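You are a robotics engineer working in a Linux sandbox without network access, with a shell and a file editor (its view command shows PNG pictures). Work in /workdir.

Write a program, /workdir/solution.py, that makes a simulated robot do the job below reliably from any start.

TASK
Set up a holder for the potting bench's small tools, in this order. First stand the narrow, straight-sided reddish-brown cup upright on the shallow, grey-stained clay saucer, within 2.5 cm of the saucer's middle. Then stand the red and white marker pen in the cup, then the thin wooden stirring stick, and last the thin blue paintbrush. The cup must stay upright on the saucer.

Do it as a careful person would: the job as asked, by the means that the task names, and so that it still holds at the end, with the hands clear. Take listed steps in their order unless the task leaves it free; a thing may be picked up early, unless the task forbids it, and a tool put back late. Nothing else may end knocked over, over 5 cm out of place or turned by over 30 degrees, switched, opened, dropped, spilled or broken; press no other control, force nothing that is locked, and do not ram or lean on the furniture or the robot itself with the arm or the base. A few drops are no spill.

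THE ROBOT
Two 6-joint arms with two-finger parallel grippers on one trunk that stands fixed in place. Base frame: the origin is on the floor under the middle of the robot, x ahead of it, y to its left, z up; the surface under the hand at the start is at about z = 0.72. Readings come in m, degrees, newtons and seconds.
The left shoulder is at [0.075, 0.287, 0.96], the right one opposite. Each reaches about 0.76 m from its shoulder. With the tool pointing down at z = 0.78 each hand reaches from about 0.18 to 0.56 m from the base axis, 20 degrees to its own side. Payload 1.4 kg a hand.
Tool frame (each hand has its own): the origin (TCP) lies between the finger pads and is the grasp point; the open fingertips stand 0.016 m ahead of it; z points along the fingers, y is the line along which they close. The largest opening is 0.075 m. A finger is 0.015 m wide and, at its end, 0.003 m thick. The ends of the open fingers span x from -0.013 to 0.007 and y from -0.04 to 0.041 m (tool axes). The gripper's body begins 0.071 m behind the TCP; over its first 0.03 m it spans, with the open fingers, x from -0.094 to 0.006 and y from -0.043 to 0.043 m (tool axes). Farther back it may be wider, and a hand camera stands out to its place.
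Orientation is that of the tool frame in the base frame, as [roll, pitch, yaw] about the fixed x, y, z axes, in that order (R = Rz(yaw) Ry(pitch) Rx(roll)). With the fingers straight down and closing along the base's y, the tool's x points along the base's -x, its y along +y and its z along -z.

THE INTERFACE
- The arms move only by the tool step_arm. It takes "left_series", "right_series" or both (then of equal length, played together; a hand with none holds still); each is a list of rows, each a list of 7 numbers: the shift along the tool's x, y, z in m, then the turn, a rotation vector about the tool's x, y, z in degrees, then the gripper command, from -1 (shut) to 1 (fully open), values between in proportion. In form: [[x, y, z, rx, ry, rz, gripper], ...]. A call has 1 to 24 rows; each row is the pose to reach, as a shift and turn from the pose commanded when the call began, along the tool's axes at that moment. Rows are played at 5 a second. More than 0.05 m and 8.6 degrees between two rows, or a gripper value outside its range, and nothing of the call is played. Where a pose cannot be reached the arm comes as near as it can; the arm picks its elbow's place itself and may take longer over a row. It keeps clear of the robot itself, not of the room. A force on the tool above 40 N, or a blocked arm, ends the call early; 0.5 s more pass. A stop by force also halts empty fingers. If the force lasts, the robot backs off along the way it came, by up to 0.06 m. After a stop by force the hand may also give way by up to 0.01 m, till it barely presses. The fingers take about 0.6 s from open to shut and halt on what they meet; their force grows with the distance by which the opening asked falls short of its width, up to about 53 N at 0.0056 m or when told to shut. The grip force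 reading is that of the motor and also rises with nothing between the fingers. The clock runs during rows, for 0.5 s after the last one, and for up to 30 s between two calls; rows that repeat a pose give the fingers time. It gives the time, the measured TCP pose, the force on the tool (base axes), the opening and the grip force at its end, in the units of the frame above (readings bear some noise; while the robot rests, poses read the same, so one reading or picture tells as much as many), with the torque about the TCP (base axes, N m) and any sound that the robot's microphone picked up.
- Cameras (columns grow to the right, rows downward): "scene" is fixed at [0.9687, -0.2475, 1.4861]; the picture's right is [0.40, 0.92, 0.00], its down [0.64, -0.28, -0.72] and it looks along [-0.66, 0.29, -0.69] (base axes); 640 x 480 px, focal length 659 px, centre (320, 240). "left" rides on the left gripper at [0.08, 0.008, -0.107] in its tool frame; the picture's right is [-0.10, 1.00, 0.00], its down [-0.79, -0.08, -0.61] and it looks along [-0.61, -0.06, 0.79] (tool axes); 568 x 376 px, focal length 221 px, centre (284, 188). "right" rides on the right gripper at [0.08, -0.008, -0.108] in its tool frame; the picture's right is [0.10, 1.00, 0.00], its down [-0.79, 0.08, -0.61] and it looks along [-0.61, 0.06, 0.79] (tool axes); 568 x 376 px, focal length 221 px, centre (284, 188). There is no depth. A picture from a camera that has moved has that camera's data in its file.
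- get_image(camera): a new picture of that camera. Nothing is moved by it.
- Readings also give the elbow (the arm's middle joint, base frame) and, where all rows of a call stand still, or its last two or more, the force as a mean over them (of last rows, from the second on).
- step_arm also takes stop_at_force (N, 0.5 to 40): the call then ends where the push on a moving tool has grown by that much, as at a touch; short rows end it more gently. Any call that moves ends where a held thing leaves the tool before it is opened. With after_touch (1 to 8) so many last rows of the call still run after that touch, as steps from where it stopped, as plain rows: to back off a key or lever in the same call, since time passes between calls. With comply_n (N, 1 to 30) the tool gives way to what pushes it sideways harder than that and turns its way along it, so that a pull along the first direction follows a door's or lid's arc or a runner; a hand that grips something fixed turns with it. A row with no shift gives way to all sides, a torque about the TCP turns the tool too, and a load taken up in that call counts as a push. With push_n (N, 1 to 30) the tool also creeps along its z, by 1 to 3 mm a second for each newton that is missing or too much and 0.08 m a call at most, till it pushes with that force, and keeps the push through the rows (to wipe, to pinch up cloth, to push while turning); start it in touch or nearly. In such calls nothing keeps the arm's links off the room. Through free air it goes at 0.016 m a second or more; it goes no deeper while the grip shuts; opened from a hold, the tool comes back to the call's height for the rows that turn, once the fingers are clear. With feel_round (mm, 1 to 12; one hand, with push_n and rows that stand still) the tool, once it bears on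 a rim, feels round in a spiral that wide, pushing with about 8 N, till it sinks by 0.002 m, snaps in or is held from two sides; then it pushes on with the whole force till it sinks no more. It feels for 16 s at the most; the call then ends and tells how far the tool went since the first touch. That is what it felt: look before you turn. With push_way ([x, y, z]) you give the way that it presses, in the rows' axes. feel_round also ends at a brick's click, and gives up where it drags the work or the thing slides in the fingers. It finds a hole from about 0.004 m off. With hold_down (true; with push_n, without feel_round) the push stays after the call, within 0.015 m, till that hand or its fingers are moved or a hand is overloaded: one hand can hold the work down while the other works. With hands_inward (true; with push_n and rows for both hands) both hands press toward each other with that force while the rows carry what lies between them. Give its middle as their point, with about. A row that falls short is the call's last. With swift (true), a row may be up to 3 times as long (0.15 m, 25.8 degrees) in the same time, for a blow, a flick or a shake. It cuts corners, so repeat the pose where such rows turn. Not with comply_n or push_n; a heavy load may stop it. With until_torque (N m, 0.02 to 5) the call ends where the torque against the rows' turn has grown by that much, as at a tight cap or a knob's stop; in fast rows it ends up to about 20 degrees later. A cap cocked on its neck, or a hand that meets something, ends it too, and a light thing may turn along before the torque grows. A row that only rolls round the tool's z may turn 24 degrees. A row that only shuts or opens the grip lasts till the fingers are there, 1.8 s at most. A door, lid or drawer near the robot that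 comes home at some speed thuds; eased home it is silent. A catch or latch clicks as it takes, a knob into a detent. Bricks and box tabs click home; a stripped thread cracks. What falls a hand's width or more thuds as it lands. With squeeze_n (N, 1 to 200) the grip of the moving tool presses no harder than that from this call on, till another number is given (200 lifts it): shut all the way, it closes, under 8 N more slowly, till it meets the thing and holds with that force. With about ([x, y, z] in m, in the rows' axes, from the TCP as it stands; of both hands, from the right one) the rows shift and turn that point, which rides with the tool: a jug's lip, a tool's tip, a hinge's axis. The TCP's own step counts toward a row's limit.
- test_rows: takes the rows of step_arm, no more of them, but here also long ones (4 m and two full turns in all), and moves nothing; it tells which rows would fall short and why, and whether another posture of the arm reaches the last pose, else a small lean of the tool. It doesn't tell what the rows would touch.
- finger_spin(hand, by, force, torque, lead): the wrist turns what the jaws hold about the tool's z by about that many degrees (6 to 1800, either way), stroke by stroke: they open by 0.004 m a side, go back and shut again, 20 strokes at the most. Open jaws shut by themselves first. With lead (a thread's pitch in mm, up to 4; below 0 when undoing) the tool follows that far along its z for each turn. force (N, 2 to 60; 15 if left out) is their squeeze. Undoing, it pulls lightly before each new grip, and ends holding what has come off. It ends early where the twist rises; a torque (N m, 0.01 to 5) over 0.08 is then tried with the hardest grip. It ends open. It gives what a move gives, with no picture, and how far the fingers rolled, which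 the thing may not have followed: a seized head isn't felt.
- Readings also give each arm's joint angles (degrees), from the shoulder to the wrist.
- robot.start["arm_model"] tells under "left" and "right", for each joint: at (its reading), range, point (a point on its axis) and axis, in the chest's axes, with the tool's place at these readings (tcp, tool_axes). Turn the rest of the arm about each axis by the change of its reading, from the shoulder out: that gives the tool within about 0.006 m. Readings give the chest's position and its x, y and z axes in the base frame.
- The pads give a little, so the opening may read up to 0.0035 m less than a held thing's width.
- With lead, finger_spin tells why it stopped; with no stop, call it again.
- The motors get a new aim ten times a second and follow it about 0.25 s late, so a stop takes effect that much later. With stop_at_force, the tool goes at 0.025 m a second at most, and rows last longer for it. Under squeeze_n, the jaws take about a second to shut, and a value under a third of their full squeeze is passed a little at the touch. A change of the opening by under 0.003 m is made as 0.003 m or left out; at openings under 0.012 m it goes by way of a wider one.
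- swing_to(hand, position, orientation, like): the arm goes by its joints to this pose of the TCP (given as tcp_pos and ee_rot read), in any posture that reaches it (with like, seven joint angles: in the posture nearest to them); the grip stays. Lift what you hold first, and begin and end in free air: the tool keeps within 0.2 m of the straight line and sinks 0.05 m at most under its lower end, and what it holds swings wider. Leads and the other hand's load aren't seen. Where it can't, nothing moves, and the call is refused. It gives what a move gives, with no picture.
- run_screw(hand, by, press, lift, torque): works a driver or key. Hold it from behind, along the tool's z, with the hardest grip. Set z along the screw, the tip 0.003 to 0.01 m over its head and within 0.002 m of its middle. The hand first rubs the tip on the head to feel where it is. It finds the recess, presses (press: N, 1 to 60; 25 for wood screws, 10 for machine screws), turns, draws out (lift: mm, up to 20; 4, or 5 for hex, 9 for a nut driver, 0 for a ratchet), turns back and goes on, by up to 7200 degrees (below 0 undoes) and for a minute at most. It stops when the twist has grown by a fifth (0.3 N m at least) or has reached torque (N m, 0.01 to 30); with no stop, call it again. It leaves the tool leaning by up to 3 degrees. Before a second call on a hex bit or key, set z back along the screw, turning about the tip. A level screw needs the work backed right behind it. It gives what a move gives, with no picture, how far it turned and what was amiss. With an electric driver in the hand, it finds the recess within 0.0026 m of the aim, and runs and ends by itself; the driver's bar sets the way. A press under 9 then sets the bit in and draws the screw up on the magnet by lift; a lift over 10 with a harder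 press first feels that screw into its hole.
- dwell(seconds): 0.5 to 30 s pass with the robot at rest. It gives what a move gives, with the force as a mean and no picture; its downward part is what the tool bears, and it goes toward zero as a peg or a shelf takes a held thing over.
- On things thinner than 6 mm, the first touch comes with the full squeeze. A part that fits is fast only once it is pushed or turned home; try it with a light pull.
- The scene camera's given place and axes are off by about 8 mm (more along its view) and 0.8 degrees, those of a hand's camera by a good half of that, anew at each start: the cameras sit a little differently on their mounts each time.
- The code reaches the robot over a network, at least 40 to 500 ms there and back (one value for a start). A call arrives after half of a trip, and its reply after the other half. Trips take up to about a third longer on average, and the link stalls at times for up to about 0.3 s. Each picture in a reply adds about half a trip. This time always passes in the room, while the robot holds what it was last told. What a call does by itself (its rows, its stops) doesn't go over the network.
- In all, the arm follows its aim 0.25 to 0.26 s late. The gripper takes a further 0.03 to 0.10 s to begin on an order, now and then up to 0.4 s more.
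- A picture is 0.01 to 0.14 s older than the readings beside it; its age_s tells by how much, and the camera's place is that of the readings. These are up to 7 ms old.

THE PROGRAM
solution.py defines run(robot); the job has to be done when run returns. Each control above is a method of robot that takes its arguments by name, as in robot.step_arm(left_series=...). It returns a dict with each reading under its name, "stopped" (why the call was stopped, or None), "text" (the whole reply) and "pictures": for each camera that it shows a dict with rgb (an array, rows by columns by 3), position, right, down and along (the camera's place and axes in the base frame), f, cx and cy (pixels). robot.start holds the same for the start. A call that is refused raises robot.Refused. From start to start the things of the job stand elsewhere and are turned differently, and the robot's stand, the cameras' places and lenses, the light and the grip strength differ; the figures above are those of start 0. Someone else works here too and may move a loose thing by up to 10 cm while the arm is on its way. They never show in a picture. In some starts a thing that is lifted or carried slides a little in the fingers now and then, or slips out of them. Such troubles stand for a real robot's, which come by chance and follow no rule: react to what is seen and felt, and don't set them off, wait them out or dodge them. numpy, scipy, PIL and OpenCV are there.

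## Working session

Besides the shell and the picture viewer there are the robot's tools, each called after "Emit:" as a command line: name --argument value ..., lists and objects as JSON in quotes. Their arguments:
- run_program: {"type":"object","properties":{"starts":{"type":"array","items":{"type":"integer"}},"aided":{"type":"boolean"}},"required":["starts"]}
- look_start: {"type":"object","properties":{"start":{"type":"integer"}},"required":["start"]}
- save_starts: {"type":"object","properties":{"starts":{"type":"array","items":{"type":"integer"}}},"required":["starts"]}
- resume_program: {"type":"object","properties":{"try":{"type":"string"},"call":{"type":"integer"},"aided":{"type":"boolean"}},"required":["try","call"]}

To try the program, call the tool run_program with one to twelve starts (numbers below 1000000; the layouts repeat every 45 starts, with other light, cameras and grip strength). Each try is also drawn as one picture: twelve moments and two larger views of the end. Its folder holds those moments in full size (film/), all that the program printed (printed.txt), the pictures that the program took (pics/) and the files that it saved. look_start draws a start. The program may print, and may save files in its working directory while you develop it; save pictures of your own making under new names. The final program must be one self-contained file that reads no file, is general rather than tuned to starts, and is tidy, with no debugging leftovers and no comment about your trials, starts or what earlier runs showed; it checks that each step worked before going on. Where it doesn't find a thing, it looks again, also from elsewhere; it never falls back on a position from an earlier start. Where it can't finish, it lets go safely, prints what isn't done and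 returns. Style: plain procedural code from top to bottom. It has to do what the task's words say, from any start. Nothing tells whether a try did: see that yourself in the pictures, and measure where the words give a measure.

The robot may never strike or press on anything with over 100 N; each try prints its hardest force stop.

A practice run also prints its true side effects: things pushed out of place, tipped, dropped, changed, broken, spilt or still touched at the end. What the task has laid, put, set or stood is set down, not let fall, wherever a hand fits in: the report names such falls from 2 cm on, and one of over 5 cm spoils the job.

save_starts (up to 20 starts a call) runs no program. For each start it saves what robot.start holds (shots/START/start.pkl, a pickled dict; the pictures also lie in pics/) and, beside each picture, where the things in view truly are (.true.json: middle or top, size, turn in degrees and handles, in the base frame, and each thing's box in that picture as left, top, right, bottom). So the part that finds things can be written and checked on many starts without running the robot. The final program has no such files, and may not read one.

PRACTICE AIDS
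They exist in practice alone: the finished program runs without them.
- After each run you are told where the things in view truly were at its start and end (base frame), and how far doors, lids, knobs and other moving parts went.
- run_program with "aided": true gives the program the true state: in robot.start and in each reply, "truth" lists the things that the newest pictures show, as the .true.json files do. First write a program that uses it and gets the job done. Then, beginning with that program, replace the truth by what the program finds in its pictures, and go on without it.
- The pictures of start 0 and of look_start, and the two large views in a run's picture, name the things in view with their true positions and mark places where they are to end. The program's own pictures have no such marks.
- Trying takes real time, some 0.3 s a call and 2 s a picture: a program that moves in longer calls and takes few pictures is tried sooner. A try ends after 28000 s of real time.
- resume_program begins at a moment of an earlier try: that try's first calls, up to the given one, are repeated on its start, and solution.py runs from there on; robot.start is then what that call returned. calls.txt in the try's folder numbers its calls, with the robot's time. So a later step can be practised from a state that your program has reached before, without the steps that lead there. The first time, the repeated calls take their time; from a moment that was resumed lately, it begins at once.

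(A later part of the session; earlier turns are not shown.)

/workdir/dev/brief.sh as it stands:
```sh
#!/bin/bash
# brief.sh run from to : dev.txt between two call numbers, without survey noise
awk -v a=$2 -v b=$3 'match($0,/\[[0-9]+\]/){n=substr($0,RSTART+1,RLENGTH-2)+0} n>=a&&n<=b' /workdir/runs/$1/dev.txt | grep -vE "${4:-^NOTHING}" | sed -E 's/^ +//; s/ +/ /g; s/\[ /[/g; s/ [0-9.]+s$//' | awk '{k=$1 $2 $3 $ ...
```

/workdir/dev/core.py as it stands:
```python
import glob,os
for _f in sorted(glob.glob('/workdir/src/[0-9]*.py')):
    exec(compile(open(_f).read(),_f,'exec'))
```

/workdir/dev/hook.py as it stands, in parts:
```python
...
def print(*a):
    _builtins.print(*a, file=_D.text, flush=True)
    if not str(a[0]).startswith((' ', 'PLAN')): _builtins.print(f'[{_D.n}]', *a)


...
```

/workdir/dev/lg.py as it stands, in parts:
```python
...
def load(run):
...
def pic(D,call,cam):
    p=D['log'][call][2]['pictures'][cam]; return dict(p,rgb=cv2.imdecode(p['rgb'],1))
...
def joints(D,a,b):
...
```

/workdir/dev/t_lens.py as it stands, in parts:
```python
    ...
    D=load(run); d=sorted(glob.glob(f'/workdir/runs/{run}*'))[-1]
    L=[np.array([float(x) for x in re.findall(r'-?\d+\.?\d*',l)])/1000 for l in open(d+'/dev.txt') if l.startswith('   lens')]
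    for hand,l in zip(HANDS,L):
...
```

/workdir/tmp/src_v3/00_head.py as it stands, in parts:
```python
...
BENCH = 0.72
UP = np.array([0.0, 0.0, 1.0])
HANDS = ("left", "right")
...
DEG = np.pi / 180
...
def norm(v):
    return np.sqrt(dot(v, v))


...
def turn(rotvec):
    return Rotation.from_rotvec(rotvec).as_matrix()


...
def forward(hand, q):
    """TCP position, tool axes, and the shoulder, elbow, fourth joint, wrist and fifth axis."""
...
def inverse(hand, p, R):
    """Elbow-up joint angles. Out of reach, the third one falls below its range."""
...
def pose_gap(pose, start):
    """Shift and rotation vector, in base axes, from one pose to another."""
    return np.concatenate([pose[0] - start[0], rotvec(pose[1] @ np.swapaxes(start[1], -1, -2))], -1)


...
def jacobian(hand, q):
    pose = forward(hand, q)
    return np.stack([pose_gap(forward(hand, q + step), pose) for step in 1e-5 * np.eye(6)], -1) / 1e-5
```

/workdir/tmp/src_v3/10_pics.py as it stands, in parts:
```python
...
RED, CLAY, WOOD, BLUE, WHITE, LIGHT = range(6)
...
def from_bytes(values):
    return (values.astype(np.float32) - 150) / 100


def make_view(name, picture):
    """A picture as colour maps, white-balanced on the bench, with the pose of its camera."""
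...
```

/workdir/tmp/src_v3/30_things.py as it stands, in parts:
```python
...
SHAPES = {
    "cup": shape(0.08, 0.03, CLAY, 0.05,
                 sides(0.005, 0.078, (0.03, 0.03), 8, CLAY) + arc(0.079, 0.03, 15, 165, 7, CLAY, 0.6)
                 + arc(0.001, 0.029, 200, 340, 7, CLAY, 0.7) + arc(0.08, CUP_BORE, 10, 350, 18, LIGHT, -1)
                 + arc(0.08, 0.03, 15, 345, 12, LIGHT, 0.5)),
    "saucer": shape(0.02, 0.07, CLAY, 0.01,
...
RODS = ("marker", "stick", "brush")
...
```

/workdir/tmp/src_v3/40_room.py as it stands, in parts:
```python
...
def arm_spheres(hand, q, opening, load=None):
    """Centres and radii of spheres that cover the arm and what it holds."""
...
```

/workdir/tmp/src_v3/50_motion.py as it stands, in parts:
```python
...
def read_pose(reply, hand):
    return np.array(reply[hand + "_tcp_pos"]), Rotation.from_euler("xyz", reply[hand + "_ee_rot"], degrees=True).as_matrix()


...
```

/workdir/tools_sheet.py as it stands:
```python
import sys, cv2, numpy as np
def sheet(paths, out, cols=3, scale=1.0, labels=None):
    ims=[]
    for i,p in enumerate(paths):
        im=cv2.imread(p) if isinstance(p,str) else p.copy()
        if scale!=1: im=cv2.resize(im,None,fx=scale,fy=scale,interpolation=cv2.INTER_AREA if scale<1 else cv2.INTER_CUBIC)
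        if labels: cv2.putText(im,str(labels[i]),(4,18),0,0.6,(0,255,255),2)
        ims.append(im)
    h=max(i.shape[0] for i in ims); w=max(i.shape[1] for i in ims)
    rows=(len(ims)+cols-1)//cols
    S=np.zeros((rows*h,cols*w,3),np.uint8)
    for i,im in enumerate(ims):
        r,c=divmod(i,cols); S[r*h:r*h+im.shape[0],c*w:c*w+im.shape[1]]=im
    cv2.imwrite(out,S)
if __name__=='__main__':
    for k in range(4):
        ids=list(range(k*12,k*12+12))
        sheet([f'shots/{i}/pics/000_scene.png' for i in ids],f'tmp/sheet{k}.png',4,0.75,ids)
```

```bash
cd /workdir && dev/brief.sh 009_start107 34 290 'view |propped|cup lying|in cup q0.[01]|at (left|right) .*w7[45]' | head -130
```

```text
[35] fit cup standing q0.68 tot1.17 c[536.8 206.5 760. ] az0 el90 err[-1.2 0.5 0. ] tilt 0/0
[39] fit cup standing q0.45 tot0.89 c[537. 208.1 760. ] az0 el90 err[-1. 2.1 0. ] tilt 0/0
[41] grip left 0 -> 57.9 22.0N
TRUTH [42] stick cup moved 44 to [0.529, 0.212, 0.803] tilt 2
[42] t=112 at left [537. 208.1 830. ] q[-13 34 104 8 12 -18] err[-7.5 2. -9.6] 2.1deg F[-0.5 0.9 -3.8] w57.9
goal 56[]
TRUTH [44] stick cup moved 230 to [0.529, -0.019, 0.802] tilt 2
[44] t=120 at left [531.8 -23.9 826.9] q[-33 49 76 16 -3 0] err[-3.2 2.5 -6.2] 1.4deg F[-5.3 4.1 -1.4] w57.9
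[49] fit saucer standing q0.78 tot1.08 c[532.5 -26.9 730. ] az0 el90 err[-0.5 0.1 0. ] tilt 0/0
[49] fit cup held q0.33 tot0.73 c[527.1 -15. 801.2] az-63 el88 err[-1.9 4. -0.8] tilt 2/2
load foot[38.9 0.5 43.2] axis[-64.3 -0.9 -76.6]
goal 56[]
[50] t=130 at left [534.2 -28.1 828.1] q[-34 50 75 16 -4 -1] err[-1.2 2.1 -2.8] 0.4deg F[-3. 2.2 -1. ] w57.9
TRUTH [51] stick cup moved 17 to [0.535, -0.03, 0.79] tilt 0
[51] t=132 at left [534.2 -28.1 807.1] q[-34 52 76 13 -4 -1] err[0.8 1.2 0.4] 0.4deg F[1.1 0.1 0. ] w57.9
[54] fit saucer standing q0.80 tot1.10 c[531.9 -27.5 730. ] az0 el90 err[-1.1 -0.5 0. ] tilt 0/0
[54] fit cup held q0.36 tot0.74 c[533.2 -27.2 789.6] az-65 el89 err[-1.8 2.8 -0.4] tilt 1/0
load foot[38. -0.8 43.8] axis[-64.6 -1.2 -76.4]
TRUTH [55] stick cup moved 16 to [0.532, -0.03, 0.774] tilt 1
[55] t=136 at left [533.3 -26.7 792.9] q[-34 53 78 9 -4 -1] err[-1. -0. -0.9] 0.3deg F[2. -1.1 -0.4] w57.9
[58] fit saucer standing q0.78 tot1.13 c[531.9 -27.5 730. ] az0 el90 err[-1.1 -0.5 0. ] tilt 0/0
[58] fit cup held q0.36 tot0.88 c[531. -27.9 773.9] az87 el90 err[-1. 2.1 -0.1] tilt 0/1
load foot[37.5 -1.4 44.3] axis[-64.3 -0.5 -76.6]
[59] t=139 at left [533. -26.2 782.1] q[-34 54 78 8 -4 -1] err[1.6 -2.2 4.3] 0.8deg F[-1.5 1.5 0.4] w57.9
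[60] t=140 at left [534.7 -28.4 784.3] q[-34 54 78 8 -4 -1] err[-1.3 0.9 -1.9] 0.4deg F[-4. 1.4 1.4] w57.9
[61] grip left 75 -> 74.8 0.0N
[64] fit cup standing q0.59 tot0.91 c[533.2 -29.5 765. ] az0 el90 err[-0.8 1.5 0. ] tilt 0/0
[68] fit saucer standing q0.71 tot0.71 c[531.1 -27.9 730. ] az0 el90 err[-1.9 -0.9 0. ] tilt 0/0
[68] fit marker lying q0.68 tot0.68 c[629. -136.2 729. ] az69 el0 err[0. 5.8 0. ] tilt 90/0
[68] fit stick lying q0.11 tot0.10 c[328.9 87.3 724. ] az-134 el0 err[3.9 2.3 0. ] tilt 90/90
Interrupted: the stick is not to be seen where it should be.
TRUTH [79] plant pot moved 91 to [0.318, 0.7, 0.755] tilt 0
[96] fit saucer standing q0.65 tot6.54 c[532. -23.3 730. ] az0 el90 err[-1. 3.7 0. ] tilt 0/0
[96] fit cup standing q0.64 tot6.19 c[533.1 -27.8 765. ] az0 el90 err[-0.9 3.2 0. ] tilt 0/0
[96] fit marker lying q0.78 tot8.06 c[629.1 -137.8 729. ] az68 el0 err[0.1 4.2 0. ] tilt 90/0
[96] fit stick in cup q0.21 tot0.31 c[521.3 -19.8 812.6] az-33 el-66 err[196.3 -104.8 88.6] tilt 24/90
[96] fit stick lying q0.73 tot4.62 c[326.7 85.8 724. ] az45 el0 err[1.7 0.8 0. ] tilt 90/90
[96] fit brush lying q0.73 tot7.08 c[488.5 -255.5 724.5] az-31 el0 err[2.5 5.5 -0.5] tilt 90/0
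PLAN marker to cup right side1 flipTrue v-0.17 s26 tilt-34 spin-2 goal6[-3. -1.1 0.2 -0.4]
[97] t=245 at right [611.8 -180.3 785.4] q[8 66 49 46 26 -56] err[1.9 1.1 -0. ] 0.5deg F[-4.9 -0.7 0.4] w39.6
[99] fit marker lying q0.58 tot1.15 c[628.9 -137.5 729. ] az69 el0 err[-0.1 4.5 0. ] tilt 90/0
[101] t=249 at right [612.2 -180.2 757.4] q[8 69 49 44 27 -57] err[-0.4 1.6 0.8] 0.2deg F[-4.6 -0.7 0. ] w39.6
[103] fit marker lying q0.51 tot0.91 c[628.8 -137.7 729. ] az69 el0 err[-0.2 4.3 0. ] tilt 90/0
[104] t=253 at right [612. -180.3 733.4] q[8 72 49 41 27 -57] err[0.5 0.9 2.9] 0.2deg F[-6.9 -0.8 2.6] w39.8
[105] grip right 0 -> 19.2 19.0N
TRUTH [106] marker pen moved 43 to [0.625, -0.143, 0.772] tilt 1
[106] t=258 at right [612. -180.3 785.4] q[8 67 47 48 27 -57] err[-2.1 -0.4 -4.7] 0.6deg F[0.3 -1. -2.7] w19.2
goal 5[-4.5 1. 0.3 -0.5]
TRUTH [107] marker pen moved 44 to [0.628, -0.153, 0.729] tilt 19
STOPPED 107 stopped in row 4 (right hand): the held thing left the tool; the commanded pose is now the measured one
Interrupted: the right arm stopped: stopped in row 4 (right hand): the held thing left the tool; the commanded pose is now the measured one.
[109] t=267 at right [290. -300. 1000.] q[0 1 98 82 -2 -1] err[-0.8 0.2 1.2] 0.5deg F[4. 0.7 1.6] w0.0
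[136] fit saucer standing q0.63 tot6.62 c[531.9 -23.6 730. ] az0 el90 err[-1.1 3.4 0. ] tilt 0/0
[136] fit cup standing q0.63 tot5.54 c[533.2 -28. 765. ] az0 el90 err[-0.8 3. 0. ] tilt 0/0
[136] fit marker lying q0.82 tot7.59 c[628. -148.1 729. ] az71 el0 err[1. 4.9 0. ] tilt 90/18
[136] fit stick lying q0.66 tot4.11 c[328.6 87.2 724. ] az-135 el0 err[3.6 2.2 0. ] tilt 90/90
[136] fit brush in cup q0.24 tot0.28 c[569.1 -32.2 825.6] az-11 el58 err[83.1 228.8 100.6] tilt 32/0
[136] fit brush lying q0.75 tot6.75 c[488.4 -255.4 724.5] az-31 el0 err[2.4 5.6 -0.5] tilt 90/0
PLAN marker to cup right side1 flipTrue v-1.00 s19 tilt-28 spin-4 goal-128[-7.4 0.8 0.5 -3.3]
[137] t=346 at right [610.6 -197.6 785.6] q[8 67 44 53 21 -61] err[0.7 0.5 2.6] 0.4deg F[-3.4 -1.3 1.1] w40.0
[139] fit marker lying q0.63 tot1.13 c[627.4 -148.2 729. ] az71 el0 err[0.4 4.8 0. ] tilt 90/18
[140] t=349 at right [609.8 -197.7 757.6] q[8 70 47 48 21 -61] err[-0.8 0.7 -0.4] 0.2deg F[-3. 0.9 0.8] w40.0
[142] fit marker lying q0.44 tot0.88 c[627. -149.1 729. ] az71 el0 err[0. 3.9 0. ] tilt 90/18
[143] t=352 at right [609.4 -198.6 733.6] q[8 72 47 47 22 -61] err[-2.7 -0.8 3.8] 1.0deg F[2.9 0.3 4.2] w40.0
[144] grip right 0 -> 18.1 21.2N
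TRUTH [145] marker pen moved 46 to [0.626, -0.154, 0.775] tilt 18
[145] t=357 at right [609.4 -198.6 785.6] q[7 68 44 53 22 -61] err[-0.3 -1. -1.6] 0.3deg F[3.3 0.1 -1.3] w18.1
goal -127[-5.7 2.4 1.1 -0.7]
TRUTH [146] marker pen moved 48 to [0.62, -0.124, 0.812] tilt 24
TRUTH [147] marker pen moved 77 to [0.591, -0.1, 0.879] tilt 53
TRUTH [148] marker pen moved 81 to [0.539, -0.04, 0.897] tilt 86
[148] t=371 at right [542.3 -30.5 960.2] q[47 60 45 68 -57 -102] err[-2.1 -0.6 -9.1] 1.6deg F[-2.6 -4.2 -0.8] w18.1
[152] fit cup standing q0.60 tot1.15 c[533.8 -28. 765. ] az0 el90 err[-0.2 3. 0. ] tilt 0/0
[152] fit marker held q0.43 tot1.12 c[539.7 -37.2 895.3] az173 el-84 err[0.7 2.8 -1.7] tilt 6/86
load foot[18.3 0.1 -1.3] axis[-87.1 0.1 49. ]
goal -128[-6.4 2. 1.9 -2.9]
TRUTH [153] marker pen moved 19 to [0.545, -0.037, 0.915] tilt 83
[153] t=380 at right [546.5 -36.1 959.4] q[46 61 38 72 -55 -102] err[0.3 1.9 5.3] 0.7deg F[-4.1 -4.6 -1.4] w18.1
TRUTH [154] marker pen moved 30 to [0.543, -0.038, 0.885] tilt 83
[154] t=382 at right [543.7 -34.5 934.4] q[46 61 46 66 -55 -101] err[0.2 1. 0.8] 0.8deg F[-0.6 -0.2 1.2] w18.1
[157] fit cup standing q0.59 tot1.15 c[533.5 -28.1 765. ] az0 el90 err[-0.5 2.9 0. ] tilt 0/0
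[157] fit marker held q0.46 tot0.99 c[543.4 -33.3 884.6] az146 el-81 err[0.4 4.7 -0.4] tilt 9/83
load foot[19.2 -0.6 -0.8] axis[-88.9 0.6 45.8]
[158] t=386 at right [542.7 -34.8 933.6] q[46 60 48 64 -56 -101] err[-0.3 0.4 -1.5] 0.6deg F[4.4 5.3 -0.5] w18.1
[161] fit cup standing q0.56 tot1.18 c[533.3 -28.2 765. ] az0 el90 err[-0.7 2.8 0. ] tilt 0/0
[161] fit marker held q0.49 tot1.03 c[544.3 -37.8 880.4] az150 el-84 err[1.3 3.2 -0.6] tilt 6/84
load foot[18.8 -0.1 -1.6] axis[-86.9 0.3 49.4]
TRUTH [162] marker pen moved 27 to [0.54, -0.039, 0.854] tilt 83
[162] t=390 at right [539.1 -32.4 898.9] q[46 62 51 60 -55 -100] err[1.2 -1.4 4.5] 0.6deg F[0.6 -0.7 2.2] w18.1
[165] fit cup standing q0.57 tot1.00 c[534. -28.1 765. ] az0 el90 err[-0. 2.9 0. ] tilt 0/0
[165] fit marker held q0.59 tot0.97 c[541.3 -35.7 854.5] az147 el-83 err[1.3 3.3 0.5] tilt 7/83
load foot[19.8 -0.2 -2.8] axis[-87. 0.2 49.2]
TRUTH [166] marker pen moved 57 to [0.534, -0.038, 0.797] tilt 83
[166] t=396 at right [534.6 -29.4 846.4] q[47 66 56 52 -55 -100] err[-0.1 -3.4 1.6] 0.3deg F[-3.1 -6. 2. ] w18.1
[167] grip right 40 -> 40.2 0.0N
[168] t=402 at right [490.6 5.4 904.3] q[53 65 45 73 -55 -89] err[-0.1 -1.1 -3.8] 0.5deg F[-0.9 -3.1 -0.8] w40.2
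[170] fit cup standing q0.49 tot0.90 c[533.9 -28.2 765. ] az0 el90 err[-0.1 2.8 0. ] tilt 0/0
[170] fit marker in cup q0.92 tot1.15 c[545.5 -30.4 793.5] az163 el-66 err[2.5 4.6 -0.5] tilt 24/75
[175] t=421 at right [290. -300. 1000.] q[0 1 98 82 -2 -1] err[-0.9 -1.1 1.4] 0.5deg F[1.3 0. 0.8] w40.2
[176] fit saucer standing q0.73 tot0.73 c[531. -28. 730.] az0 el90 err[-2. -1. 0.] tilt 0/0
[176] fit cup standing q0.51 tot0.51 c[533.4 -28.4 765. ] az0 el90 err[-0.6 2.6 0. ] tilt 0/0
[176] fit stick lying q0.09 tot0.09 c[329.1 87.2 724. ] az-135 el0 err[4.1 2.2 0. ] tilt 90/90
Interrupted: the stick is not to be seen where it should be.
[204] fit saucer standing q0.70 tot6.91 c[531.9 -23.8 730. ] az0 el90 err[-1.1 3.2 0. ] tilt 0/0
[204] fit cup standing q0.60 tot4.54 c[534.3 -28.3 765. ] az0 el90 err[0.3 2.7 0. ] tilt 0/0
[204] fit marker in cup q0.95 tot9.12 c[545.6 -31.1 793.5] az165 el-67 err[2.6 3.9 -0.5] tilt 23/75
[204] fit marker lying q0.31 tot0.67 c[634.9 126.7 729. ] az47 el0 err[91.9 161.7 -65. ] tilt 90/75
[204] fit stick lying q0.68 tot4.18 c[327. 86.1 724. ] az45 el0 err[2. 1.1 0. ] tilt 90/90
[204] fit brush lying q0.76 tot5.66 c[487.7 -255.2 724.5] az-31 el0 err[1.7 5.8 -0.5] tilt 90/0
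PLAN stick to cup left side1 flipFalse v-0.57 s149 tilt7 spin0 goal59[-10.7 -14.5 -0.4 -14. ]
[207] t=514 at left [369.6 128.8 785.5] q[-18 37 103 44 -10 -64] err[-1.4 1.8 -0.8] 0.3deg F[-1.8 0.8 1.7] w27.9
[209] fit stick lying q0.38 tot0.49 c[328.9 88.2 724. ] az45 el0 err[3.9 3.2 0. ] tilt 90/90
[210] t=517 at left [371.4 130.9 749.5] q[-18 43 103 38 -10 -64] err[2.6 -0.4 1.2] 0.4deg F[0.2 0.5 1.2] w27.9
[212] fit stick lying q0.41 tot0.48 c[329. 88.1 724. ] az45 el0 err[4. 3.1 0. ] tilt 90/90
[213] t=520 at left [371.5 130.9 733.5] q[-18 45 104 35 -10 -64] err[0.3 -0. 1.6] 0.3deg F[-2.7 0.6 3.1] w27.9
[214] grip left 0 -> 6.7 36.7N
STOPPED 215 stopped in row 10 (left hand): the held thing left the tool; the commanded pose is now the measured one
Interrupted: the left arm stopped: stopped in row 10 (left hand): the held thing left the tool; the commanded pose is now the measured one.
[217] grip left 20 -> 20.3 0.0N
[218] t=529 at left [369.6 128.8 785.5] q[-18 38 102 44 -10 -64] err[4.2 0.5 1. ] 0.7deg F[2.3 -0.1 0.3] w20.3
[221] t=537 at left [290. 300. 1000.] q[2 1 99 81 -3 1] err[-0.6 1. -1.3] 0.1deg F[1.4 0.4 0.6] w20.3
[248] fit saucer standing q0.67 tot7.04 c[531.9 -23.5 730. ] az0 el90 err[-1.1 3.5 0. ] tilt 0/0
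[248] fit cup standing q0.60 tot5.25 c[534.3 -28.1 765. ] az0 el90 err[0.3 2.9 0. ] tilt 0/0
[248] fit marker in cup q0.97 tot9.69 c[545.1 -30.4 793.7] az163 el-66 err[2.1 4.6 -0.3] tilt 24/75
[248] fit marker lying q0.26 tot0.87 c[869.5 38.4 729. ] az-99 el0 err[326.5 73.4 -65. ] tilt 90/75
[248] fit stick in cup q0.23 tot0.26 c[520.1 -16.9 810.8] az126 el63 err[187.1 -106.9 86.8] tilt 27/90
[248] fit stick lying q0.78 tot4.28 c[334.5 90.8 724. ] az-135 el0 err[1.5 0.8 0. ] tilt 90/90
[248] fit brush lying q0.76 tot6.50 c[488.3 -255.4 724.5] az-31 el0 err[2.3 5.6 -0.5] tilt 90/0
PLAN stick to cup left side1 flipFalse v-0.57 s128 tilt8 spin-1 goal87[-12.3 -13. -1.9 -13.7]
[251] t=634 at left [307.5 63.1 785.6] q[-54 33 111 38 5 80] err[-0.2 0.6 -2.4] 0.3deg F[-0.6 0.7 1. ] w28.1
```

```bash
cd /workdir && dev/brief.sh 009_start107 250 400 'view |propped|cup lying|in cup q0.[01]|at (left|right) .*w7[45]' | head -50; cat > tmp/v1.py <<'E'
import sys; sys.path.insert(0,'/workdir/dev')
from lg import *
D=load('009_start107')
im=pic(D,68,'scene')['rgb'][...,::-1].copy()
v=make_view('scene',pic(D,68,'scene'))
m=(np.clip(from_bytes(v.maps[0,WOOD]),0,1)*255).astype(np.uint8)
cv2.imwrite('/workdir/tmp/a.png',cv2.resize(np.hstack([im,np.dstack([m]*3)]),None,fx=1.4,fy=1.4))
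E
python3 tmp/v1.py
```

```text
[251] t=634 at left [307.5 63.1 785.6] q[-54 33 111 38 5 80] err[-0.2 0.6 -2.4] 0.3deg F[-0.6 0.7 1. ] w28.1
[253] fit stick lying q0.48 tot0.59 c[334.6 91.2 724. ] az-134 el0 err[1.6 1.2 0. ] tilt 90/90
[254] t=637 at left [307.6 63.4 749.6] q[-54 38 113 32 5 80] err[-0.3 -0.3 -0.5] 0.2deg F[-0.7 0.5 1.7] w28.1
[256] fit stick lying q0.53 tot0.64 c[335.3 92. 724. ] az-135 el0 err[2.3 2. 0. ] tilt 90/90
[257] t=640 at left [308.1 64.3 733.6] q[-54 40 113 29 4 80] err[0.9 -0.6 1.7] 0.1deg F[0. -0.5 2.3] w28.1
[258] grip left 0 -> 6.9 39.7N
STOPPED 259 stopped in row 7 (left hand): the held thing left the tool; the commanded pose is now the measured one
Interrupted: the left arm stopped: stopped in row 7 (left hand): the held thing left the tool; the commanded pose is now the measured one.
[261] grip left 20 -> 19.9 0.0N
[262] t=649 at left [307.5 63.1 785.6] q[-54 31 112 38 4 80] err[-0.2 1.7 1.3] 0.3deg F[1. 0. -3.] w19.9
Interrupted: there is no room for the left hand.
Interrupted: there is no room for the left hand.
Interrupted: there is no room for the left hand.
Interrupted: there is no room for the left hand.
Interrupted: there is no room for the left hand.
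Interrupted: there is no room for the left hand.
Interrupted: there is no room for the left hand.
Interrupted: there is no room for the left hand.
Not in place: stick, brush.
END calls 262 sim 649s real 1132s cpu 185s peak 283MB
```

View /workdir/tmp/a.png

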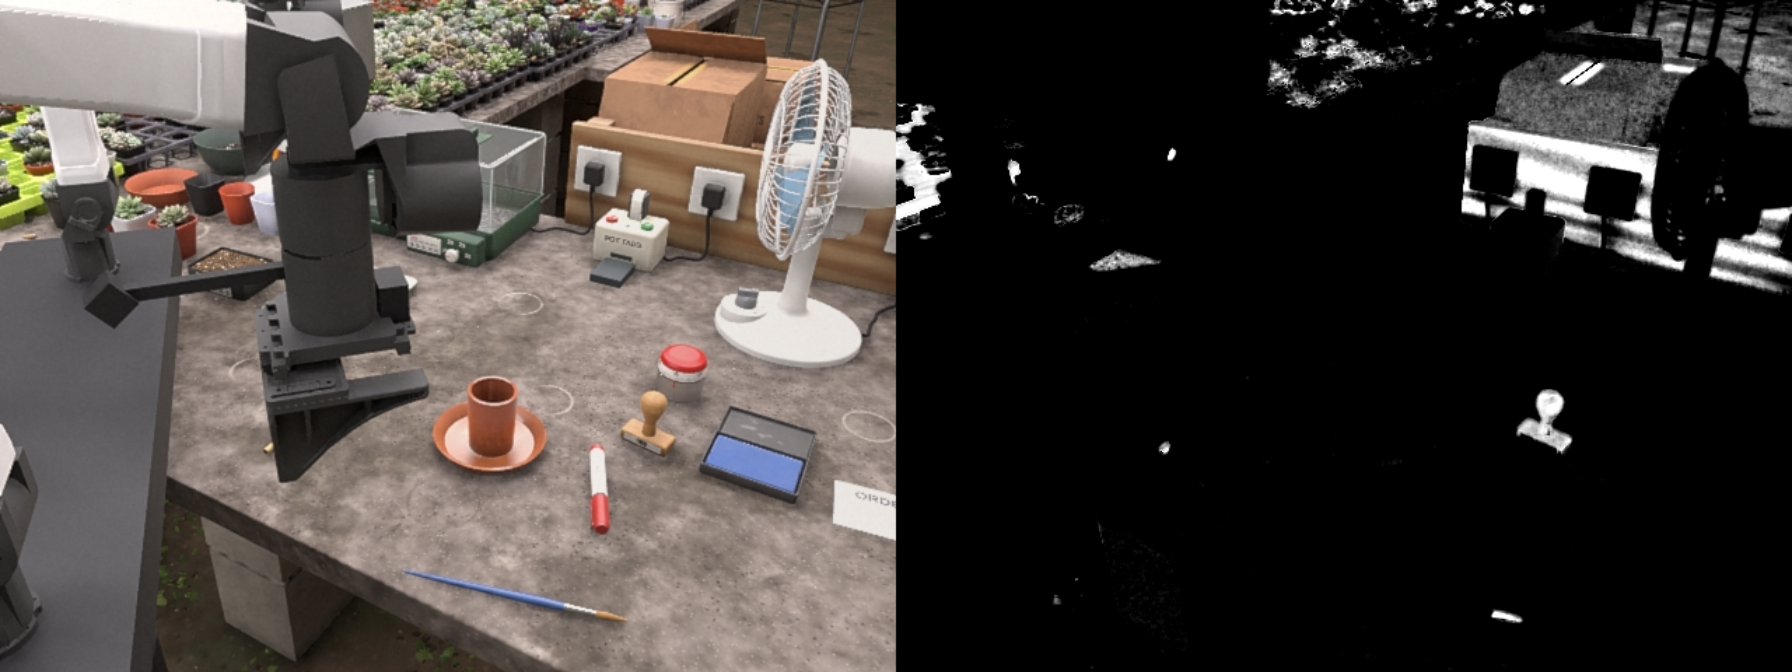

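```bash
cd /workdir && cat > dev/t_slip.py <<'E'
import sys; sys.path.insert(0,'/workdir/dev')
from lg import *
for d in sorted(glob.glob('/workdir/runs/'+sys.argv[1]+'*')):
    try: D=load(d)
    except Exception as e: continue
    held={}
    out=[]
    for n,(k,kw,r) in enumerate(D['log']):
        if k!='step_arm': continue
        h=[x for x in HANDS if x+'_series' in kw][0]; g=kw[h+'_series'][-1][6]; wd=r[h+'_grip_width']*1000; p=np.array(r[h+'_tcp_pos'])
        if g==-1 and h not in held and wd>2: held[h]=(n,r['time'],wd,p,[])
        elif h in held:
            a=held[h]
            if g>-1 or wd<2 or 'left the tool' in (r['stopped'] or ''):
                out.append(f"  [{a[0]}] w{a[2]:.1f} {'SLIP' if g==-1 else 'ok  '} after {r['time']-a[1]:.0f}s dz{(p-a[3])[2]*1000:.0f} dxy{norm((p-a[3])[:2])*1000:.0f} widths {sorted(set(a[4]))} end {wd:.1f} {(r['stopped'] or '')[:18]} {r.get('sound') or ''}"); del held[h]
            else: a[4].append(round(wd,1))
    print(d[-12:]); print('\n'.join(out))
E
python3 dev/t_slip.py 00[6-9]
```

```text
s/006_start0
  [37] w58.4 ok   after 43s dz17 dxy256 widths [58.4] end 74.9  
  [67] w16.1 ok   after 48s dz134 dxy164 widths [16.1] end 40.3  
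  [102] w6.6 ok   after 75s dz176 dxy164 widths [6.6] end 29.7  
  [153] w8.4 ok   after 51s dz129 dxy248 widths [8.4] end 30.4  
s/007_start1
  [30] w58.3 ok   after 26s dz9 dxy335 widths [58.3] end 75.0  
  [55] w15.8 ok   after 14s dz-1 dxy231 widths [15.8] end 39.8  
  [71] w18.7 ok   after 56s dz104 dxy155 widths [18.5, 18.7] end 39.6  
  [113] w7.0 ok   after 48s dz189 dxy226 widths [7.0] end 27.9  
  [150] w7.3 ok   after 65s dz151 dxy213 widths [7.3] end 28.4  
s/007_start2
  [65] w57.9 ok   after 24s dz11 dxy175 widths [57.3, 57.9] end 74.9  
  [90] w19.5 ok   after 42s dz113 dxy300 widths [19.5] end 39.4  
  [121] w7.0 ok   after 73s dz187 dxy162 widths [7.0] end 27.8  
  [177] w6.1 ok   after 44s dz184 dxy298 widths [6.1] end 28.2  
s/007_start3
  [30] w58.1 ok   after 30s dz-1 dxy201 widths [57.8, 58.1] end 74.9  
  [55] w19.4 ok   after 47s dz110 dxy253 widths [19.4] end 40.6  
  [100] w6.7 ok   after 24s dz1 dxy225 widths [6.7] end 27.6  
  [120] w7.0 ok   after 48s dz184 dxy221 widths [7.0] end 27.8  
  [156] w6.2 ok   after 50s dz193 dxy125 widths [6.2] end 28.3  
/008_start55
  [62] w57.9 ok   after 75s dz7 dxy326 widths [57.9] end 75.0  
  [133] w17.1 ok   after 50s dz113 dxy180 widths [17.1] end 40.2  
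  [166] w6.7 ok   after 60s dz152 dxy213 widths [6.7] end 27.8  
  [206] w5.8 ok   after 14s dz1 dxy21 widths [5.6] end 27.5  
  [227] w7.2 ok   after 54s dz160 dxy169 widths [7.0] end 28.0  
/008_start57
  [33] w58.5 ok   after 38s dz8 dxy320 widths [58.5] end 74.6  
  [68] w19.6 ok   after 84s dz110 dxy270 widths [19.4] end 40.5  
  [106] w6.4 ok   after 70s dz196 dxy94 widths [6.4, 6.6] end 27.7  
  [155] w6.8 ok   after 44s dz166 dxy280 widths [6.8] end 27.9  
009_start103
  [43] w58.3 SLIP after 4s dz47 dxy3 widths [] end 30.2 stopped in row 10  
  [88] w57.5 ok   after 20s dz-5 dxy126 widths [57.5] end 75.0  
  [145] w57.8 ok   after 21s dz-6 dxy384 widths [57.8] end 74.7  
  [181] w58.1 SLIP after 6s dz50 dxy83 widths [58.1] end 46.1 stopped in row 12  
  [208] w57.8 ok   after 23s dz-5 dxy115 widths [57.8] end 74.8  
009_start107
  [41] w57.9 ok   after 33s dz9 dxy240 widths [57.9] end 74.8  
  [105] w19.2 SLIP after 6s dz50 dxy5 widths [19.2] end 0.8 stopped in row 4 ( 
  [144] w18.1 ok   after 43s dz122 dxy184 widths [18.1] end 40.2  
  [214] w6.7 SLIP after 3s dz53 dxy1 widths [] end 0.3 stopped in row 10  
  [258] w6.9 SLIP after 2s dz37 dxy1 widths [] end 0.0 stopped in row 7 ( 
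009_start109
  [44] w58.5 SLIP after 10s dz51 dxy102 widths [58.5] end 19.2 stopped in row 7 ( 
  [86] w58.8 ok   after 21s dz-9 dxy337 widths [58.8] end 74.6  
009_start117
  [45] w58.3 ok   after 34s dz-0 dxy314 widths [58.3] end 75.0  
  [81] w15.8 SLIP after 3s dz43 dxy3 widths [] end 0.0 stopped in row 7 ( 
  [122] w16.1 ok   after 44s dz118 dxy175 widths [16.1] end 40.0  
  [161] w6.7 ok   after 22s dz3 dxy232 widths [6.7] end 27.8  
  [182] w6.7 ok   after 48s dz133 dxy185 widths [6.7] end 27.8  
  [221] w6.1 ok   after 38s dz179 dxy245 widths [6.0, 6.1] end 28.2  
009_start121
  [40] w57.4 ok   after 33s dz6 dxy230 widths [57.4] end 75.0  
  [73] w16.2 ok   after 39s dz122 dxy251 widths [16.2] end 40.2  
  [106] w6.4 ok   after 49s dz168 dxy194 widths [6.4, 6.7] end 27.7  
  [144] w5.8 ok   after 12s dz-2 dxy80 widths [5.8] end 27.7  
  [165] w7.0 ok   after 44s dz156 dxy195 widths [6.9, 7.0] end 27.8  
009_start123
  [42] w58.5 ok   after 38s dz5 dxy203 widths [58.5] end 74.5  
  [77] w16.2 ok   after 41s dz107 dxy224 widths [16.2] end 40.1  
  [110] w6.5 ok   after 44s dz146 dxy214 widths [6.5, 6.6] end 27.7  
  [145] w6.6 ok   after 21s dz2 dxy26 widths [6.6] end 27.5  
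  [167] w6.1 ok   after 46s dz180 dxy205 widths [6.1] end 28.2  
009_start127
  [45] w57.3 ok   after 44s dz5 dxy282 widths [57.0, 57.3] end 75.0  
  [82] w19.5 ok   after 47s dz96 dxy178 widths [19.5] end 39.7  
  [122] w6.8 ok   after 67s dz145 dxy136 widths [6.8] end 27.9  
  [205] w5.9 ok   after 19s dz-1 dxy87 widths [5.9] end 27.9  
  [230] w8.4 ok   after 43s dz163 dxy173 widths [8.4] end 28.2  
/009_start97
  [80] w57.0 ok   after 30s dz6 dxy290 widths [57.0] end 75.0  
  [112] w19.6 ok   after 13s dz2 dxy81 widths [19.6] end 40.5  
  [130] w16.1 ok   after 43s dz122 dxy185 widths [16.1] end 40.0  
  [307] w6.4 ok   after 45s dz-3 dxy101 widths [6.4] end 28.3  
  [359] w6.7 ok   after 91s dz3 dxy20 widths [6.7] end 27.6  
  [439] w6.7 ok   after 35s dz-4 dxy128 widths [6.7] end 27.6  
  [529] w6.9 ok   after 44s dz-1 dxy7 widths [6.9] end 27.8  
```

```bash
cd /workdir && dev/brief.sh 009_start103 240 330 'view |propped|cup lying|in cup q0.[01]|fit (mark|stick|brush)' | head -40; cat > tmp/v1.py <<'E'
import sys; sys.path.insert(0,'/workdir/dev')
from lg import *
for r,a,b in (('009_start127',157,160),('009_start97',310,313)):
    D=load(r); print(r); joints(D,a,b); print(D['log'][b-1][2]['text'][:300]); print([ (D['log'][n][2]['left_joint angles'],D['log'][n][2]['right_joint angles']) for n in (b-1,)])
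E
python3 tmp/v1.py; dev/brief.sh 009_start127 150 161 'fit'; dev/brief.sh 009_start97 305 316 'fit'
```

```text
[240] t=636 at left [338.4 153.3 817.4] q[-17 18 125 36 -30 75] err[0.1 -1.1 -0.6] 0.3deg F[0.2 -0.2 1.4] w74.8
[242] fit cup standing q0.85 tot1.42 c[338.3 153.5 760. ] az0 el90 err[14.3 -10.5 0. ] tilt 0/0
[243] t=642 at left [338.3 153.5 770.4] q[-17 26 128 26 -30 75] err[1.6 -0.9 0. ] 0.3deg F[-0.4 -0.7 1.7] w74.8
[244] grip left 0 -> 58.0 17.8N
TRUTH [245] stick cup moved 13 to [0.321, 0.165, 0.773] tilt 3
[245] t=647 at left [338.3 153.5 822.4] q[-17 17 125 38 -29 75] err[-2.2 1.3 -1.1] 0.7deg F[0.2 -0.2 -4. ] w58.0
goal 65[]
TRUTH [246] stick cup moved 104 to [0.422, 0.14, 0.773] tilt 3
TRUTH [247] stick cup moved 74 to [0.485, 0.101, 0.771] tilt 22
TRUTH [247] clay saucer moved 53 to [0.565, 0.071, 0.73] tilt 0
[247] t=655 at left [524.6 72.5 818.6] q[-24 44 83 30 0 0] err[-12.6 1.7 -4. ] 2.5deg F[-6.2 3. -0.9] w58.0
[250] t=673 at right [412.4 -26.1 782.5] q[55 38 113 4 -52 91] err[0.2 -0.7 -0.8] 0.4deg F[-1.9 -0.8 2.3] w75.0
[253] fit saucer standing q0.17 tot0.30 c[528.4 81.3 730. ] az0 el90 err[-36.6 10.3 0. ] tilt 0/0
[253] fit cup held q0.27 tot0.39 c[503. 78. 760.4] az-30 el86 err[18. -23. -10.6] tilt 4/22
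load foot[53.2 -0.5 79.8] axis[-53.3 -0.7 -84.6]
goal 65[]
goal 65[]
Interrupted: there is no room for the right hand.
Interrupted: there is no room for the right hand.
Interrupted: there is no room for the right hand.
Interrupted: there is no room for the right hand.
Interrupted: there is no room for the right hand.
Interrupted: there is no room for the right hand.
Interrupted: there is no room for the right hand.
Interrupted: there is no room for the right hand.
Not in place: cup, marker, stick, brush.
END calls 253 sim 673s real 1310s cpu 168s peak 286MB
009_start127
158 l 18 daim [  8.36 -20.74   6.5   40.36  18.87 -32.88] dq [  8.47 -19.5    6.29  39.69  18.04 -32.09] lag [ 0.14 -0.6   0.31  0.31  0.31 -0.26]
159 l 19 daim [ -0.26 -25.62 -15.75  60.67  28.45 -50.86] dq [ -0.07 -14.82  -8.46  34.81  16.75 -29.34] lag [ -0.05 -11.4   -6.98  26.17  12.01 -21.78]
time: 369.2
left_tcp_pos: [0.4425, 0.0659, 0.8407]
left_ee_rot: [165.8, 40.3, 107.0]
left_wrist_force: [-1.0, 0.6, -2.5]
left_torque: [-0.05, -0.03, -0.03]
left_grip_width: 0.075
left_grasp_force: 0.1
left_joint angles: [28.9, 22.8, 0.0, 118.8, -1.5, 74.9, -33.4]
left_elbow: [0.167, 0.2409, 1.2031]

[([28.9, 22.8, 0.0, 118.8, -1.5, 74.9, -33.4], [38.0, 35.2, 0.0, 100.1, 62.9, 148.6, -66.9])]
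009_start97
310 l 18 daim [-13.09  -5.04   1.87  -5.27  28.37  26.02] dq [-13.19  -5.19   1.12  -4.    28.46  25.87] lag [-0.19 -0.81  0.55 -1.11  0.59  0.52]
311 l 17 daim [-14.65  -0.99   4.33  -1.51  24.28  24.57] dq [-14.72  -1.05   4.81  -2.4   24.17  24.75] lag [-0.13 -0.74  0.07 -0.22  0.7   0.33]
312 r 17 daim [ 12.78   7.12 -19.09 -16.1    3.34 -37.53] dq [  8.53   4.88 -12.52 -10.89   2.35 -26.06] lag [  3.81   2.54  -6.91  -4.64   1.7  -11.85]
time: 773.0
left_tcp_pos: [0.5251, -0.029, 0.988]
left_ee_rot: [161.4, -62.1, 46.5]
left_wrist_force: [1.5, -2.5, -0.6]
left_torque: [-0.04, 0.03, -0.02]
left_grip_width: 0.0064
left_grasp_force: 29.8
left_joint angles: [52.2, 55.1, 0.0, 53.2, 48.6, 151.1, -106.3]
left_elbow: [0.205, 0.113, 1.111]
r
[([52.2, 55.1, 0.0, 53.2, 48.6, 151.1, -106.3], [7.4, 6.1, 0.0, 86.4, 68.3, 89.0, -27.4])]
[151] view left exact=False n=22
[152] view right exact=True n=743 [-1.8 3. -1.7] [-0.9 0.5 1. ] news [0.3 -0.1 0. ]
load foot[32.5 0.3 1.2] axis[-93.6 -0.6 35.2]
TRUTH [153] stirring stick moved 52 to [0.454, -0.28, 0.82] tilt 9
[153] t=355 at right [448.9 -274.8 881. ] q[28 36 111 34 -60 -86] err[-0.1 -0.7 0.5] 0.1deg F[0. -0.8 0.7] w6.8
TRUTH [154] stirring stick moved 15 to [0.45, -0.292, 0.812] tilt 24
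[154] grip right 28 -> 27.9 0.0N
[155] t=360 at right [420. -221.1 931.5] q[38 35 100 63 -59 -67] err[-0.2 -0.1 -4.1] 0.9deg F[-0.6 -1.5 -1.2] w27.9
[157] view left exact=False n=22
Interrupted: the left arm stopped: it fell short.
[306] t=750 at left [553.7 157.4 733.5] q[-13 69 48 48 -17 31] err[-0.3 0.4 -0.3] 0.4deg F[-2. 0.2 1.3] w28.1
[307] grip left 0 -> 6.4 29.8N
TRUTH [308] stirring stick moved 52 to [0.595, 0.117, 0.776] tilt 90
[308] t=755 at left [553.7 157.4 785.5] q[-13 67 41 59 -17 31] err[-0.8 1.6 -1.4] 0.5deg F[-2.3 -0.3 -0.6] w6.4
goal -60[-16.7 -2.7 -8.9 9.3]
TRUTH [309] stirring stick moved 27 to [0.594, 0.098, 0.795] tilt 73
TRUTH [310] stirring stick moved 98 to [0.6, 0.047, 0.879] tilt 44
TRUTH [311] stirring stick moved 99 to [0.544, -0.022, 0.922] tilt 10
[311] t=770 at left [524.5 -18.8 971.7] q[-52 55 53 49 61 106] err[-0.4 -0.9 -1.2] 0.3deg F[1.4 0.1 -0.4] w6.4
Interrupted: the right arm stopped: it fell short.
[314] t=777 at right [290. -300. 1000.] q[-1 1 98 79 -1 -2] err[1. -0.5 4.8] 0.9deg F[2.7 0.3 1. ] w75.0
goal 142[516.6 201.2]
TRUTH [315] stirring stick moved 133 to [0.591, 0.091, 0.871] tilt 39
TRUTH [316] stirring stick moved 79 to [0.576, 0.143, 0.814] tilt 71
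```

```bash
cd /workdir && cat > tmp/v1.py <<'E'
import sys; sys.path.insert(0,'/workdir/dev')
from lg import *
for r,n in (('009_start127',159),('009_start97',312)):
    D=load(r); R=D['log'][n][2]; print(R['text']); print({k:v for k,v in R.items() if k not in ('text','truth','pictures') and not k.startswith(('left','right'))})
    q={h:inverse(h,*read_pose(R,h)) for h in HANDS}
    a,b=(arm_spheres(h,q[h],0.075 if R[h+'_grip_width']>0.05 else 0.02) for h in HANDS)
    d=cdist(a[0],b[0])-a[1][:,None]-b[1][None]; i,j=np.unravel_index(d.argmin(),d.shape); print('closest',d.min(),a[0][i],a[1][i],b[0][j],b[1][j], [q[h]/DEG for h in HANDS])
E
python3 tmp/v1.py
```

```text
time: 369.2
left_tcp_pos: [0.4425, 0.0659, 0.8407]
left_ee_rot: [165.8, 40.3, 107.0]
left_wrist_force: [-1.0, 0.6, -2.5]
left_torque: [-0.05, -0.03, -0.03]
left_grip_width: 0.075
left_grasp_force: 0.1
left_joint angles: [28.9, 22.8, 0.0, 118.8, -1.5, 74.9, -33.4]
left_elbow: [0.167, 0.2409, 1.2031]
left hand out of reach, approached as far as the arm can: row 11 (row 11: the arm would meet the other arm; short by 0.012 m and 5.0 degrees)
right_tcp_pos: [0.4216, -0.2244, 0.9293]
right_ee_rot: [-176.5, -60.3, -66.9]
right_wrist_force: [-1.0, -1.1, -1.0]
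right_torque: [-0.03, -0.02, 0.06]
right_grip_width: 0.0279
right_grasp_force: 0.1
right_joint angles: [38.0, 35.2, 0.0, 100.1, 62.9, 148.6, -66.9]
right_elbow: [0.1958, -0.1941, 1.1761]
left joints allow a turn about the tool's z of: [50.0, 0.0]
chest position: [-0.0, -0.0, 0.9599]
chest axes: [[1.0, 0.0, 0.0], [0.0, 1.0, 0.0], [0.0, 0.0, 1.0]]
{'stopped': None, 'time': 369.2, 'chest position': [-0.0, -0.0, 0.9599], 'chest axes': [[1.0, 0.0, 0.0], [0.0, 1.0, 0.0], [0.0, 0.0, 1.0]]}
closest 0.022099015666288406 [0.39 0.02 0.93] 0.015 [ 0.38 -0.05  0.96] 0.042 [array([-28.93,  22.74, 118.86,  -1.63, -15.06,  33.32]), array([ 37.99,  35.32,  99.96,  63.06, -58.6 , -66.79])]
time: 773.0
left_tcp_pos: [0.5251, -0.029, 0.988]
left_ee_rot: [161.4, -62.1, 46.5]
left_wrist_force: [1.5, -2.5, -0.6]
left_torque: [-0.04, 0.03, -0.02]
left_grip_width: 0.0064
left_grasp_force: 29.8
left_joint angles: [52.2, 55.1, 0.0, 53.2, 48.6, 151.1, -106.3]
left_elbow: [0.205, 0.113, 1.111]
right_tcp_pos: [0.3971, -0.2738, 1.0314]
right_ee_rot: [-171.8, 17.3, -143.8]
right_wrist_force: [-2.9, -1.1, -1.5]
right_torque: [-0.05, 0.1, -0.04]
right_grip_width: 0.075
right_grasp_force: 0.0
right_joint angles: [7.4, 6.1, 0.0, 86.4, 68.3, 89.0, -27.4]
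right_elbow: [0.108, -0.2942, 1.222]
right hand out of reach, approached as far as the arm can: row 11 (row 11: the arm would meet the other arm; short by 0.012 m and 4.0 degrees)
right joints allow a turn about the tool's z of: [150.0, 0.0]
chest position: [-0.0001, -0.0001, 0.96]
chest axes: [[1.0, 0.0, 0.0], [0.0, 1.0, 0.0], [0.0, 0.0, 1.0]]
{'stopped': None, 'time': 773.0, 'chest position': [-0.0001, -0.0001, 0.96], 'chest axes': [[1.0, 0.0, 0.0], [0.0, 1.0, 0.0], [0.0, 0.0, 1.0]]}
closest 0.0298755913759706 [ 0.4  -0.14  1.04] 0.042 [ 0.4  -0.21  1.08] 0.012 [array([-52.22,  55.08,  53.26,  48.66,  61.2 , 106.26]), array([  7.4 ,   6.22,  86.3 ,  68.41,   0.96, -27.39])]
```

```bash
cd /workdir && cat > dev/t_sag.py <<'E'
import sys; sys.path.insert(0,'/workdir/dev')
from lg import *
rows=[]
for ri,d in enumerate(sorted(glob.glob('/workdir/runs/00[6-9]*'))):
    try: D=load(d)
    except Exception as e: continue
    aim={}; prev={}; z0={}
    for n,(k,kw,r) in enumerate(D['log']):
        if k=='get_image': continue
        q={h:inverse(h,*read_pose(r,h)) for h in HANDS}
        if k=='swing_to': aim[kw['hand']]=(np.array(kw['position']),Rotation.from_euler('xyz',kw['orientation'],degrees=True).as_matrix())
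        if k=='step_arm':
            h=[x for x in HANDS if x+'_series' in kw][0]; R_=np.array(kw[h+'_series']); p,R=aim[h]; a0=inverse(h,p,R)
            aim[h]=(p+R@R_[-1,:3],R@turn(R_[-1,3:6]*DEG)); a1=inverse(h,*aim[h])
            cup=R_[-1,6]==-1 and r[h+'_grip_width']>0.05; z=r[h+'_tcp_pos'][2]
            if not cup: z0[h]=z
            dq=q[h]-prev[h]; lag=a1-q[h]
            if not r['stopped'] and np.abs(lag).max()<5*DEG and z>0.76 and (not cup or z>z0[h]+0.02):
                rows.append(np.r_[ri,h=='left',cup,lag/DEG,np.sign(dq)*(np.abs(dq)>0.5*DEG),jacobian(h,q[h])[2],r[h+'_wrist_force'][2]])
        prev=q
X=np.array(rows); print(len(X),X[:,2].sum())
for j in range(6):
    m=X[:,9+j]!=0; x=X[m]; A=np.c_[np.ones(len(x)),x[:,9+j],x[:,15+j],x[:,2]*x[:,15+j]]
    c=least_squares(lambda c:A@c-x[:,3+j],np.zeros(4),loss='soft_l1',f_scale=0.2).x; e=A@c-x[:,3+j]
    print(j,c,'res',e[x[:,2]==0].std().round(2),'cup res',e[x[:,2]==1].std().round(2),'mean Jz',np.abs(x[:,15+j]).mean().round(3))
    if j in(1,2,3): print('   per run',np.array([ -e[(x[:,0]==r)&(x[:,2]==1)].mean()+e[(x[:,0]==r)&(x[:,2]==0)].mean() for r in np.unique(x[x[:,2]==1,0])]))
E
python3 dev/t_sag.py
cat > dev/t_gap.py <<'E'
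import sys; sys.path.insert(0,'/workdir/dev')
from lg import *
import re
out=[]
for d in sorted(glob.glob('/workdir/runs/00[7-9]*')):
    try: D=load(d)
    except Exception as e: continue
    if not D['fits']: continue
    n0=D['fits'][0]['n']; F=[f for f in D['fits'] if f['n']==n0 and f['truth'] and f['state']==('lying' if f['name'] in RODS else 'standing')]
    A=np.array([(f['foot']+f['axis']*SHAPES[f['name']].length/2)[:2] for f in F]); B=np.array([f['truth']['centre'][:2] for f in F])
    a,b=A@[1,1j],B@[1,1j]; s,t=np.linalg.lstsq(np.c_[a,np.ones(len(a))],b,rcond=None)[0]
    print(d[-12:],f'frame yaw {np.angle(s)/DEG:.2f} scale {abs(s):.4f} shift@(.4,0) {(s*.4+t-.4)*1000:.0f} res {np.abs(s*a+t-b).max()*1000:.1f}')
    L=[np.array([float(x) for x in re.findall(r'-?\d+\.?\d*',l)])/1000 for l in open(d+'/dev.txt') if l.startswith('   lens')]
    for hand,l in zip(HANDS,L):
        if 'start97' in d and hand=='left': l=np.array([-15.8,2.7,12.5])/1000
        r=D['log'][0][2]; p,R=read_pose(r,hand); v=make_view(hand,pic(D,0,hand)); mount=((v.t-p)@R,R.T@v.R)
        Q=[];G=[]
        for v in F[0]['views']:
            if v['name']!=hand: continue
            P=D['log'][v['call']][2]['pictures'][hand]; Rc=np.stack([P['right'],P['down'],P['along']],1); Rc=Rotation.from_matrix(Rc).as_matrix(); Rr=Rc@mount[1].T
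            q=inverse(hand,np.array(P['position'])-Rr@mount[0],Rr)
            c=s*(v['t'][0]+1j*v['t'][1])+t; tt=np.array([c.real,c.imag,BENCH+(v['t'][2]-BENCH)*abs(s)]); Rt=turn(np.angle(s)*UP)@v['R']@mount[1].T
            Q.append(q); G.append(pose_gap((tt-Rt@(mount[0]+l),Rt),forward(hand,q)))
        Q,G=np.array(Q),np.array(G); J=jacobian(hand,Q); W=1/np.repeat([0.002,0.4*DEG],3)
        o=np.linalg.lstsq((J*W[:,None]).reshape(-1,6),(G*W).ravel(),rcond=None)[0]; e=G-J@o
        print('    ',hand,'offset',o/DEG,'res',e[:,:3].std(0)*1000,e[:,3:].std(0)/DEG,'mean res',e.mean(0)[:3]*1000); out.append(o/DEG)
out=np.array(out); print('rms',np.sqrt((out**2).mean(0)),'mean',out.mean(0))
E
python3 dev/t_gap.py
```

```text
1754 74.0
0 [0.02 0.2  0.   0.  ] res 0.26 cup res 0.32 mean Jz 0.0
1 [0.25 0.61 0.7  1.27] res 0.35 cup res 0.36 mean Jz 0.359
   per run [ 0.33 -0.21  0.29 -0.25  0.05  0.13 -0.15 -0.14  0.02  0.29 -0.04 -0.09 -0.1   0.01]
2 [-0.21  0.39 -0.44  1.36] res 0.51 cup res 0.51 mean Jz 0.285
   per run [-0.09  0.16  0.19  0.08  0.36 -0.04  0.17  0.34 -0.34 -0.28  0.07  0.14  0.07 -0.1 ]
3 [0.01 0.31 0.72 7.8 ] res 0.44 cup res 0.57 mean Jz 0.072
   per run [ 0.13 -0.12  0.39  0.21 -0.1   0.09  0.01 -0.36  0.06  0.05 -0.22 -0.38 -0.08 -0.1 ]
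4 [-0.02  0.31  1.35 10.46] res 0.24 cup res 0.31 mean Jz 0.033
5 [-0.03  0.3   0.78 24.58] res 0.27 cup res 0.28 mean Jz 0.006
s/007_start1 frame yaw -0.54 scale 1.0064 shift@(.4,0) -1-2j res 0.9Traceback (most recent call last):
  File "/workdir/dev/t_gap.py", line 13, in <module>
    L=[np.array([float(x) for x in re.findall(r'-?\d+\.?\d*',l)])/1000 for l in open(d+'/dev.txt') if l.startswith('   lens')]
                                                                                ~~~~^^^^^^^^^^^^^^
FileNotFoundError: [Errno 2] No such file or directory: '/workdir/runs/007_start1/dev.txt'
```

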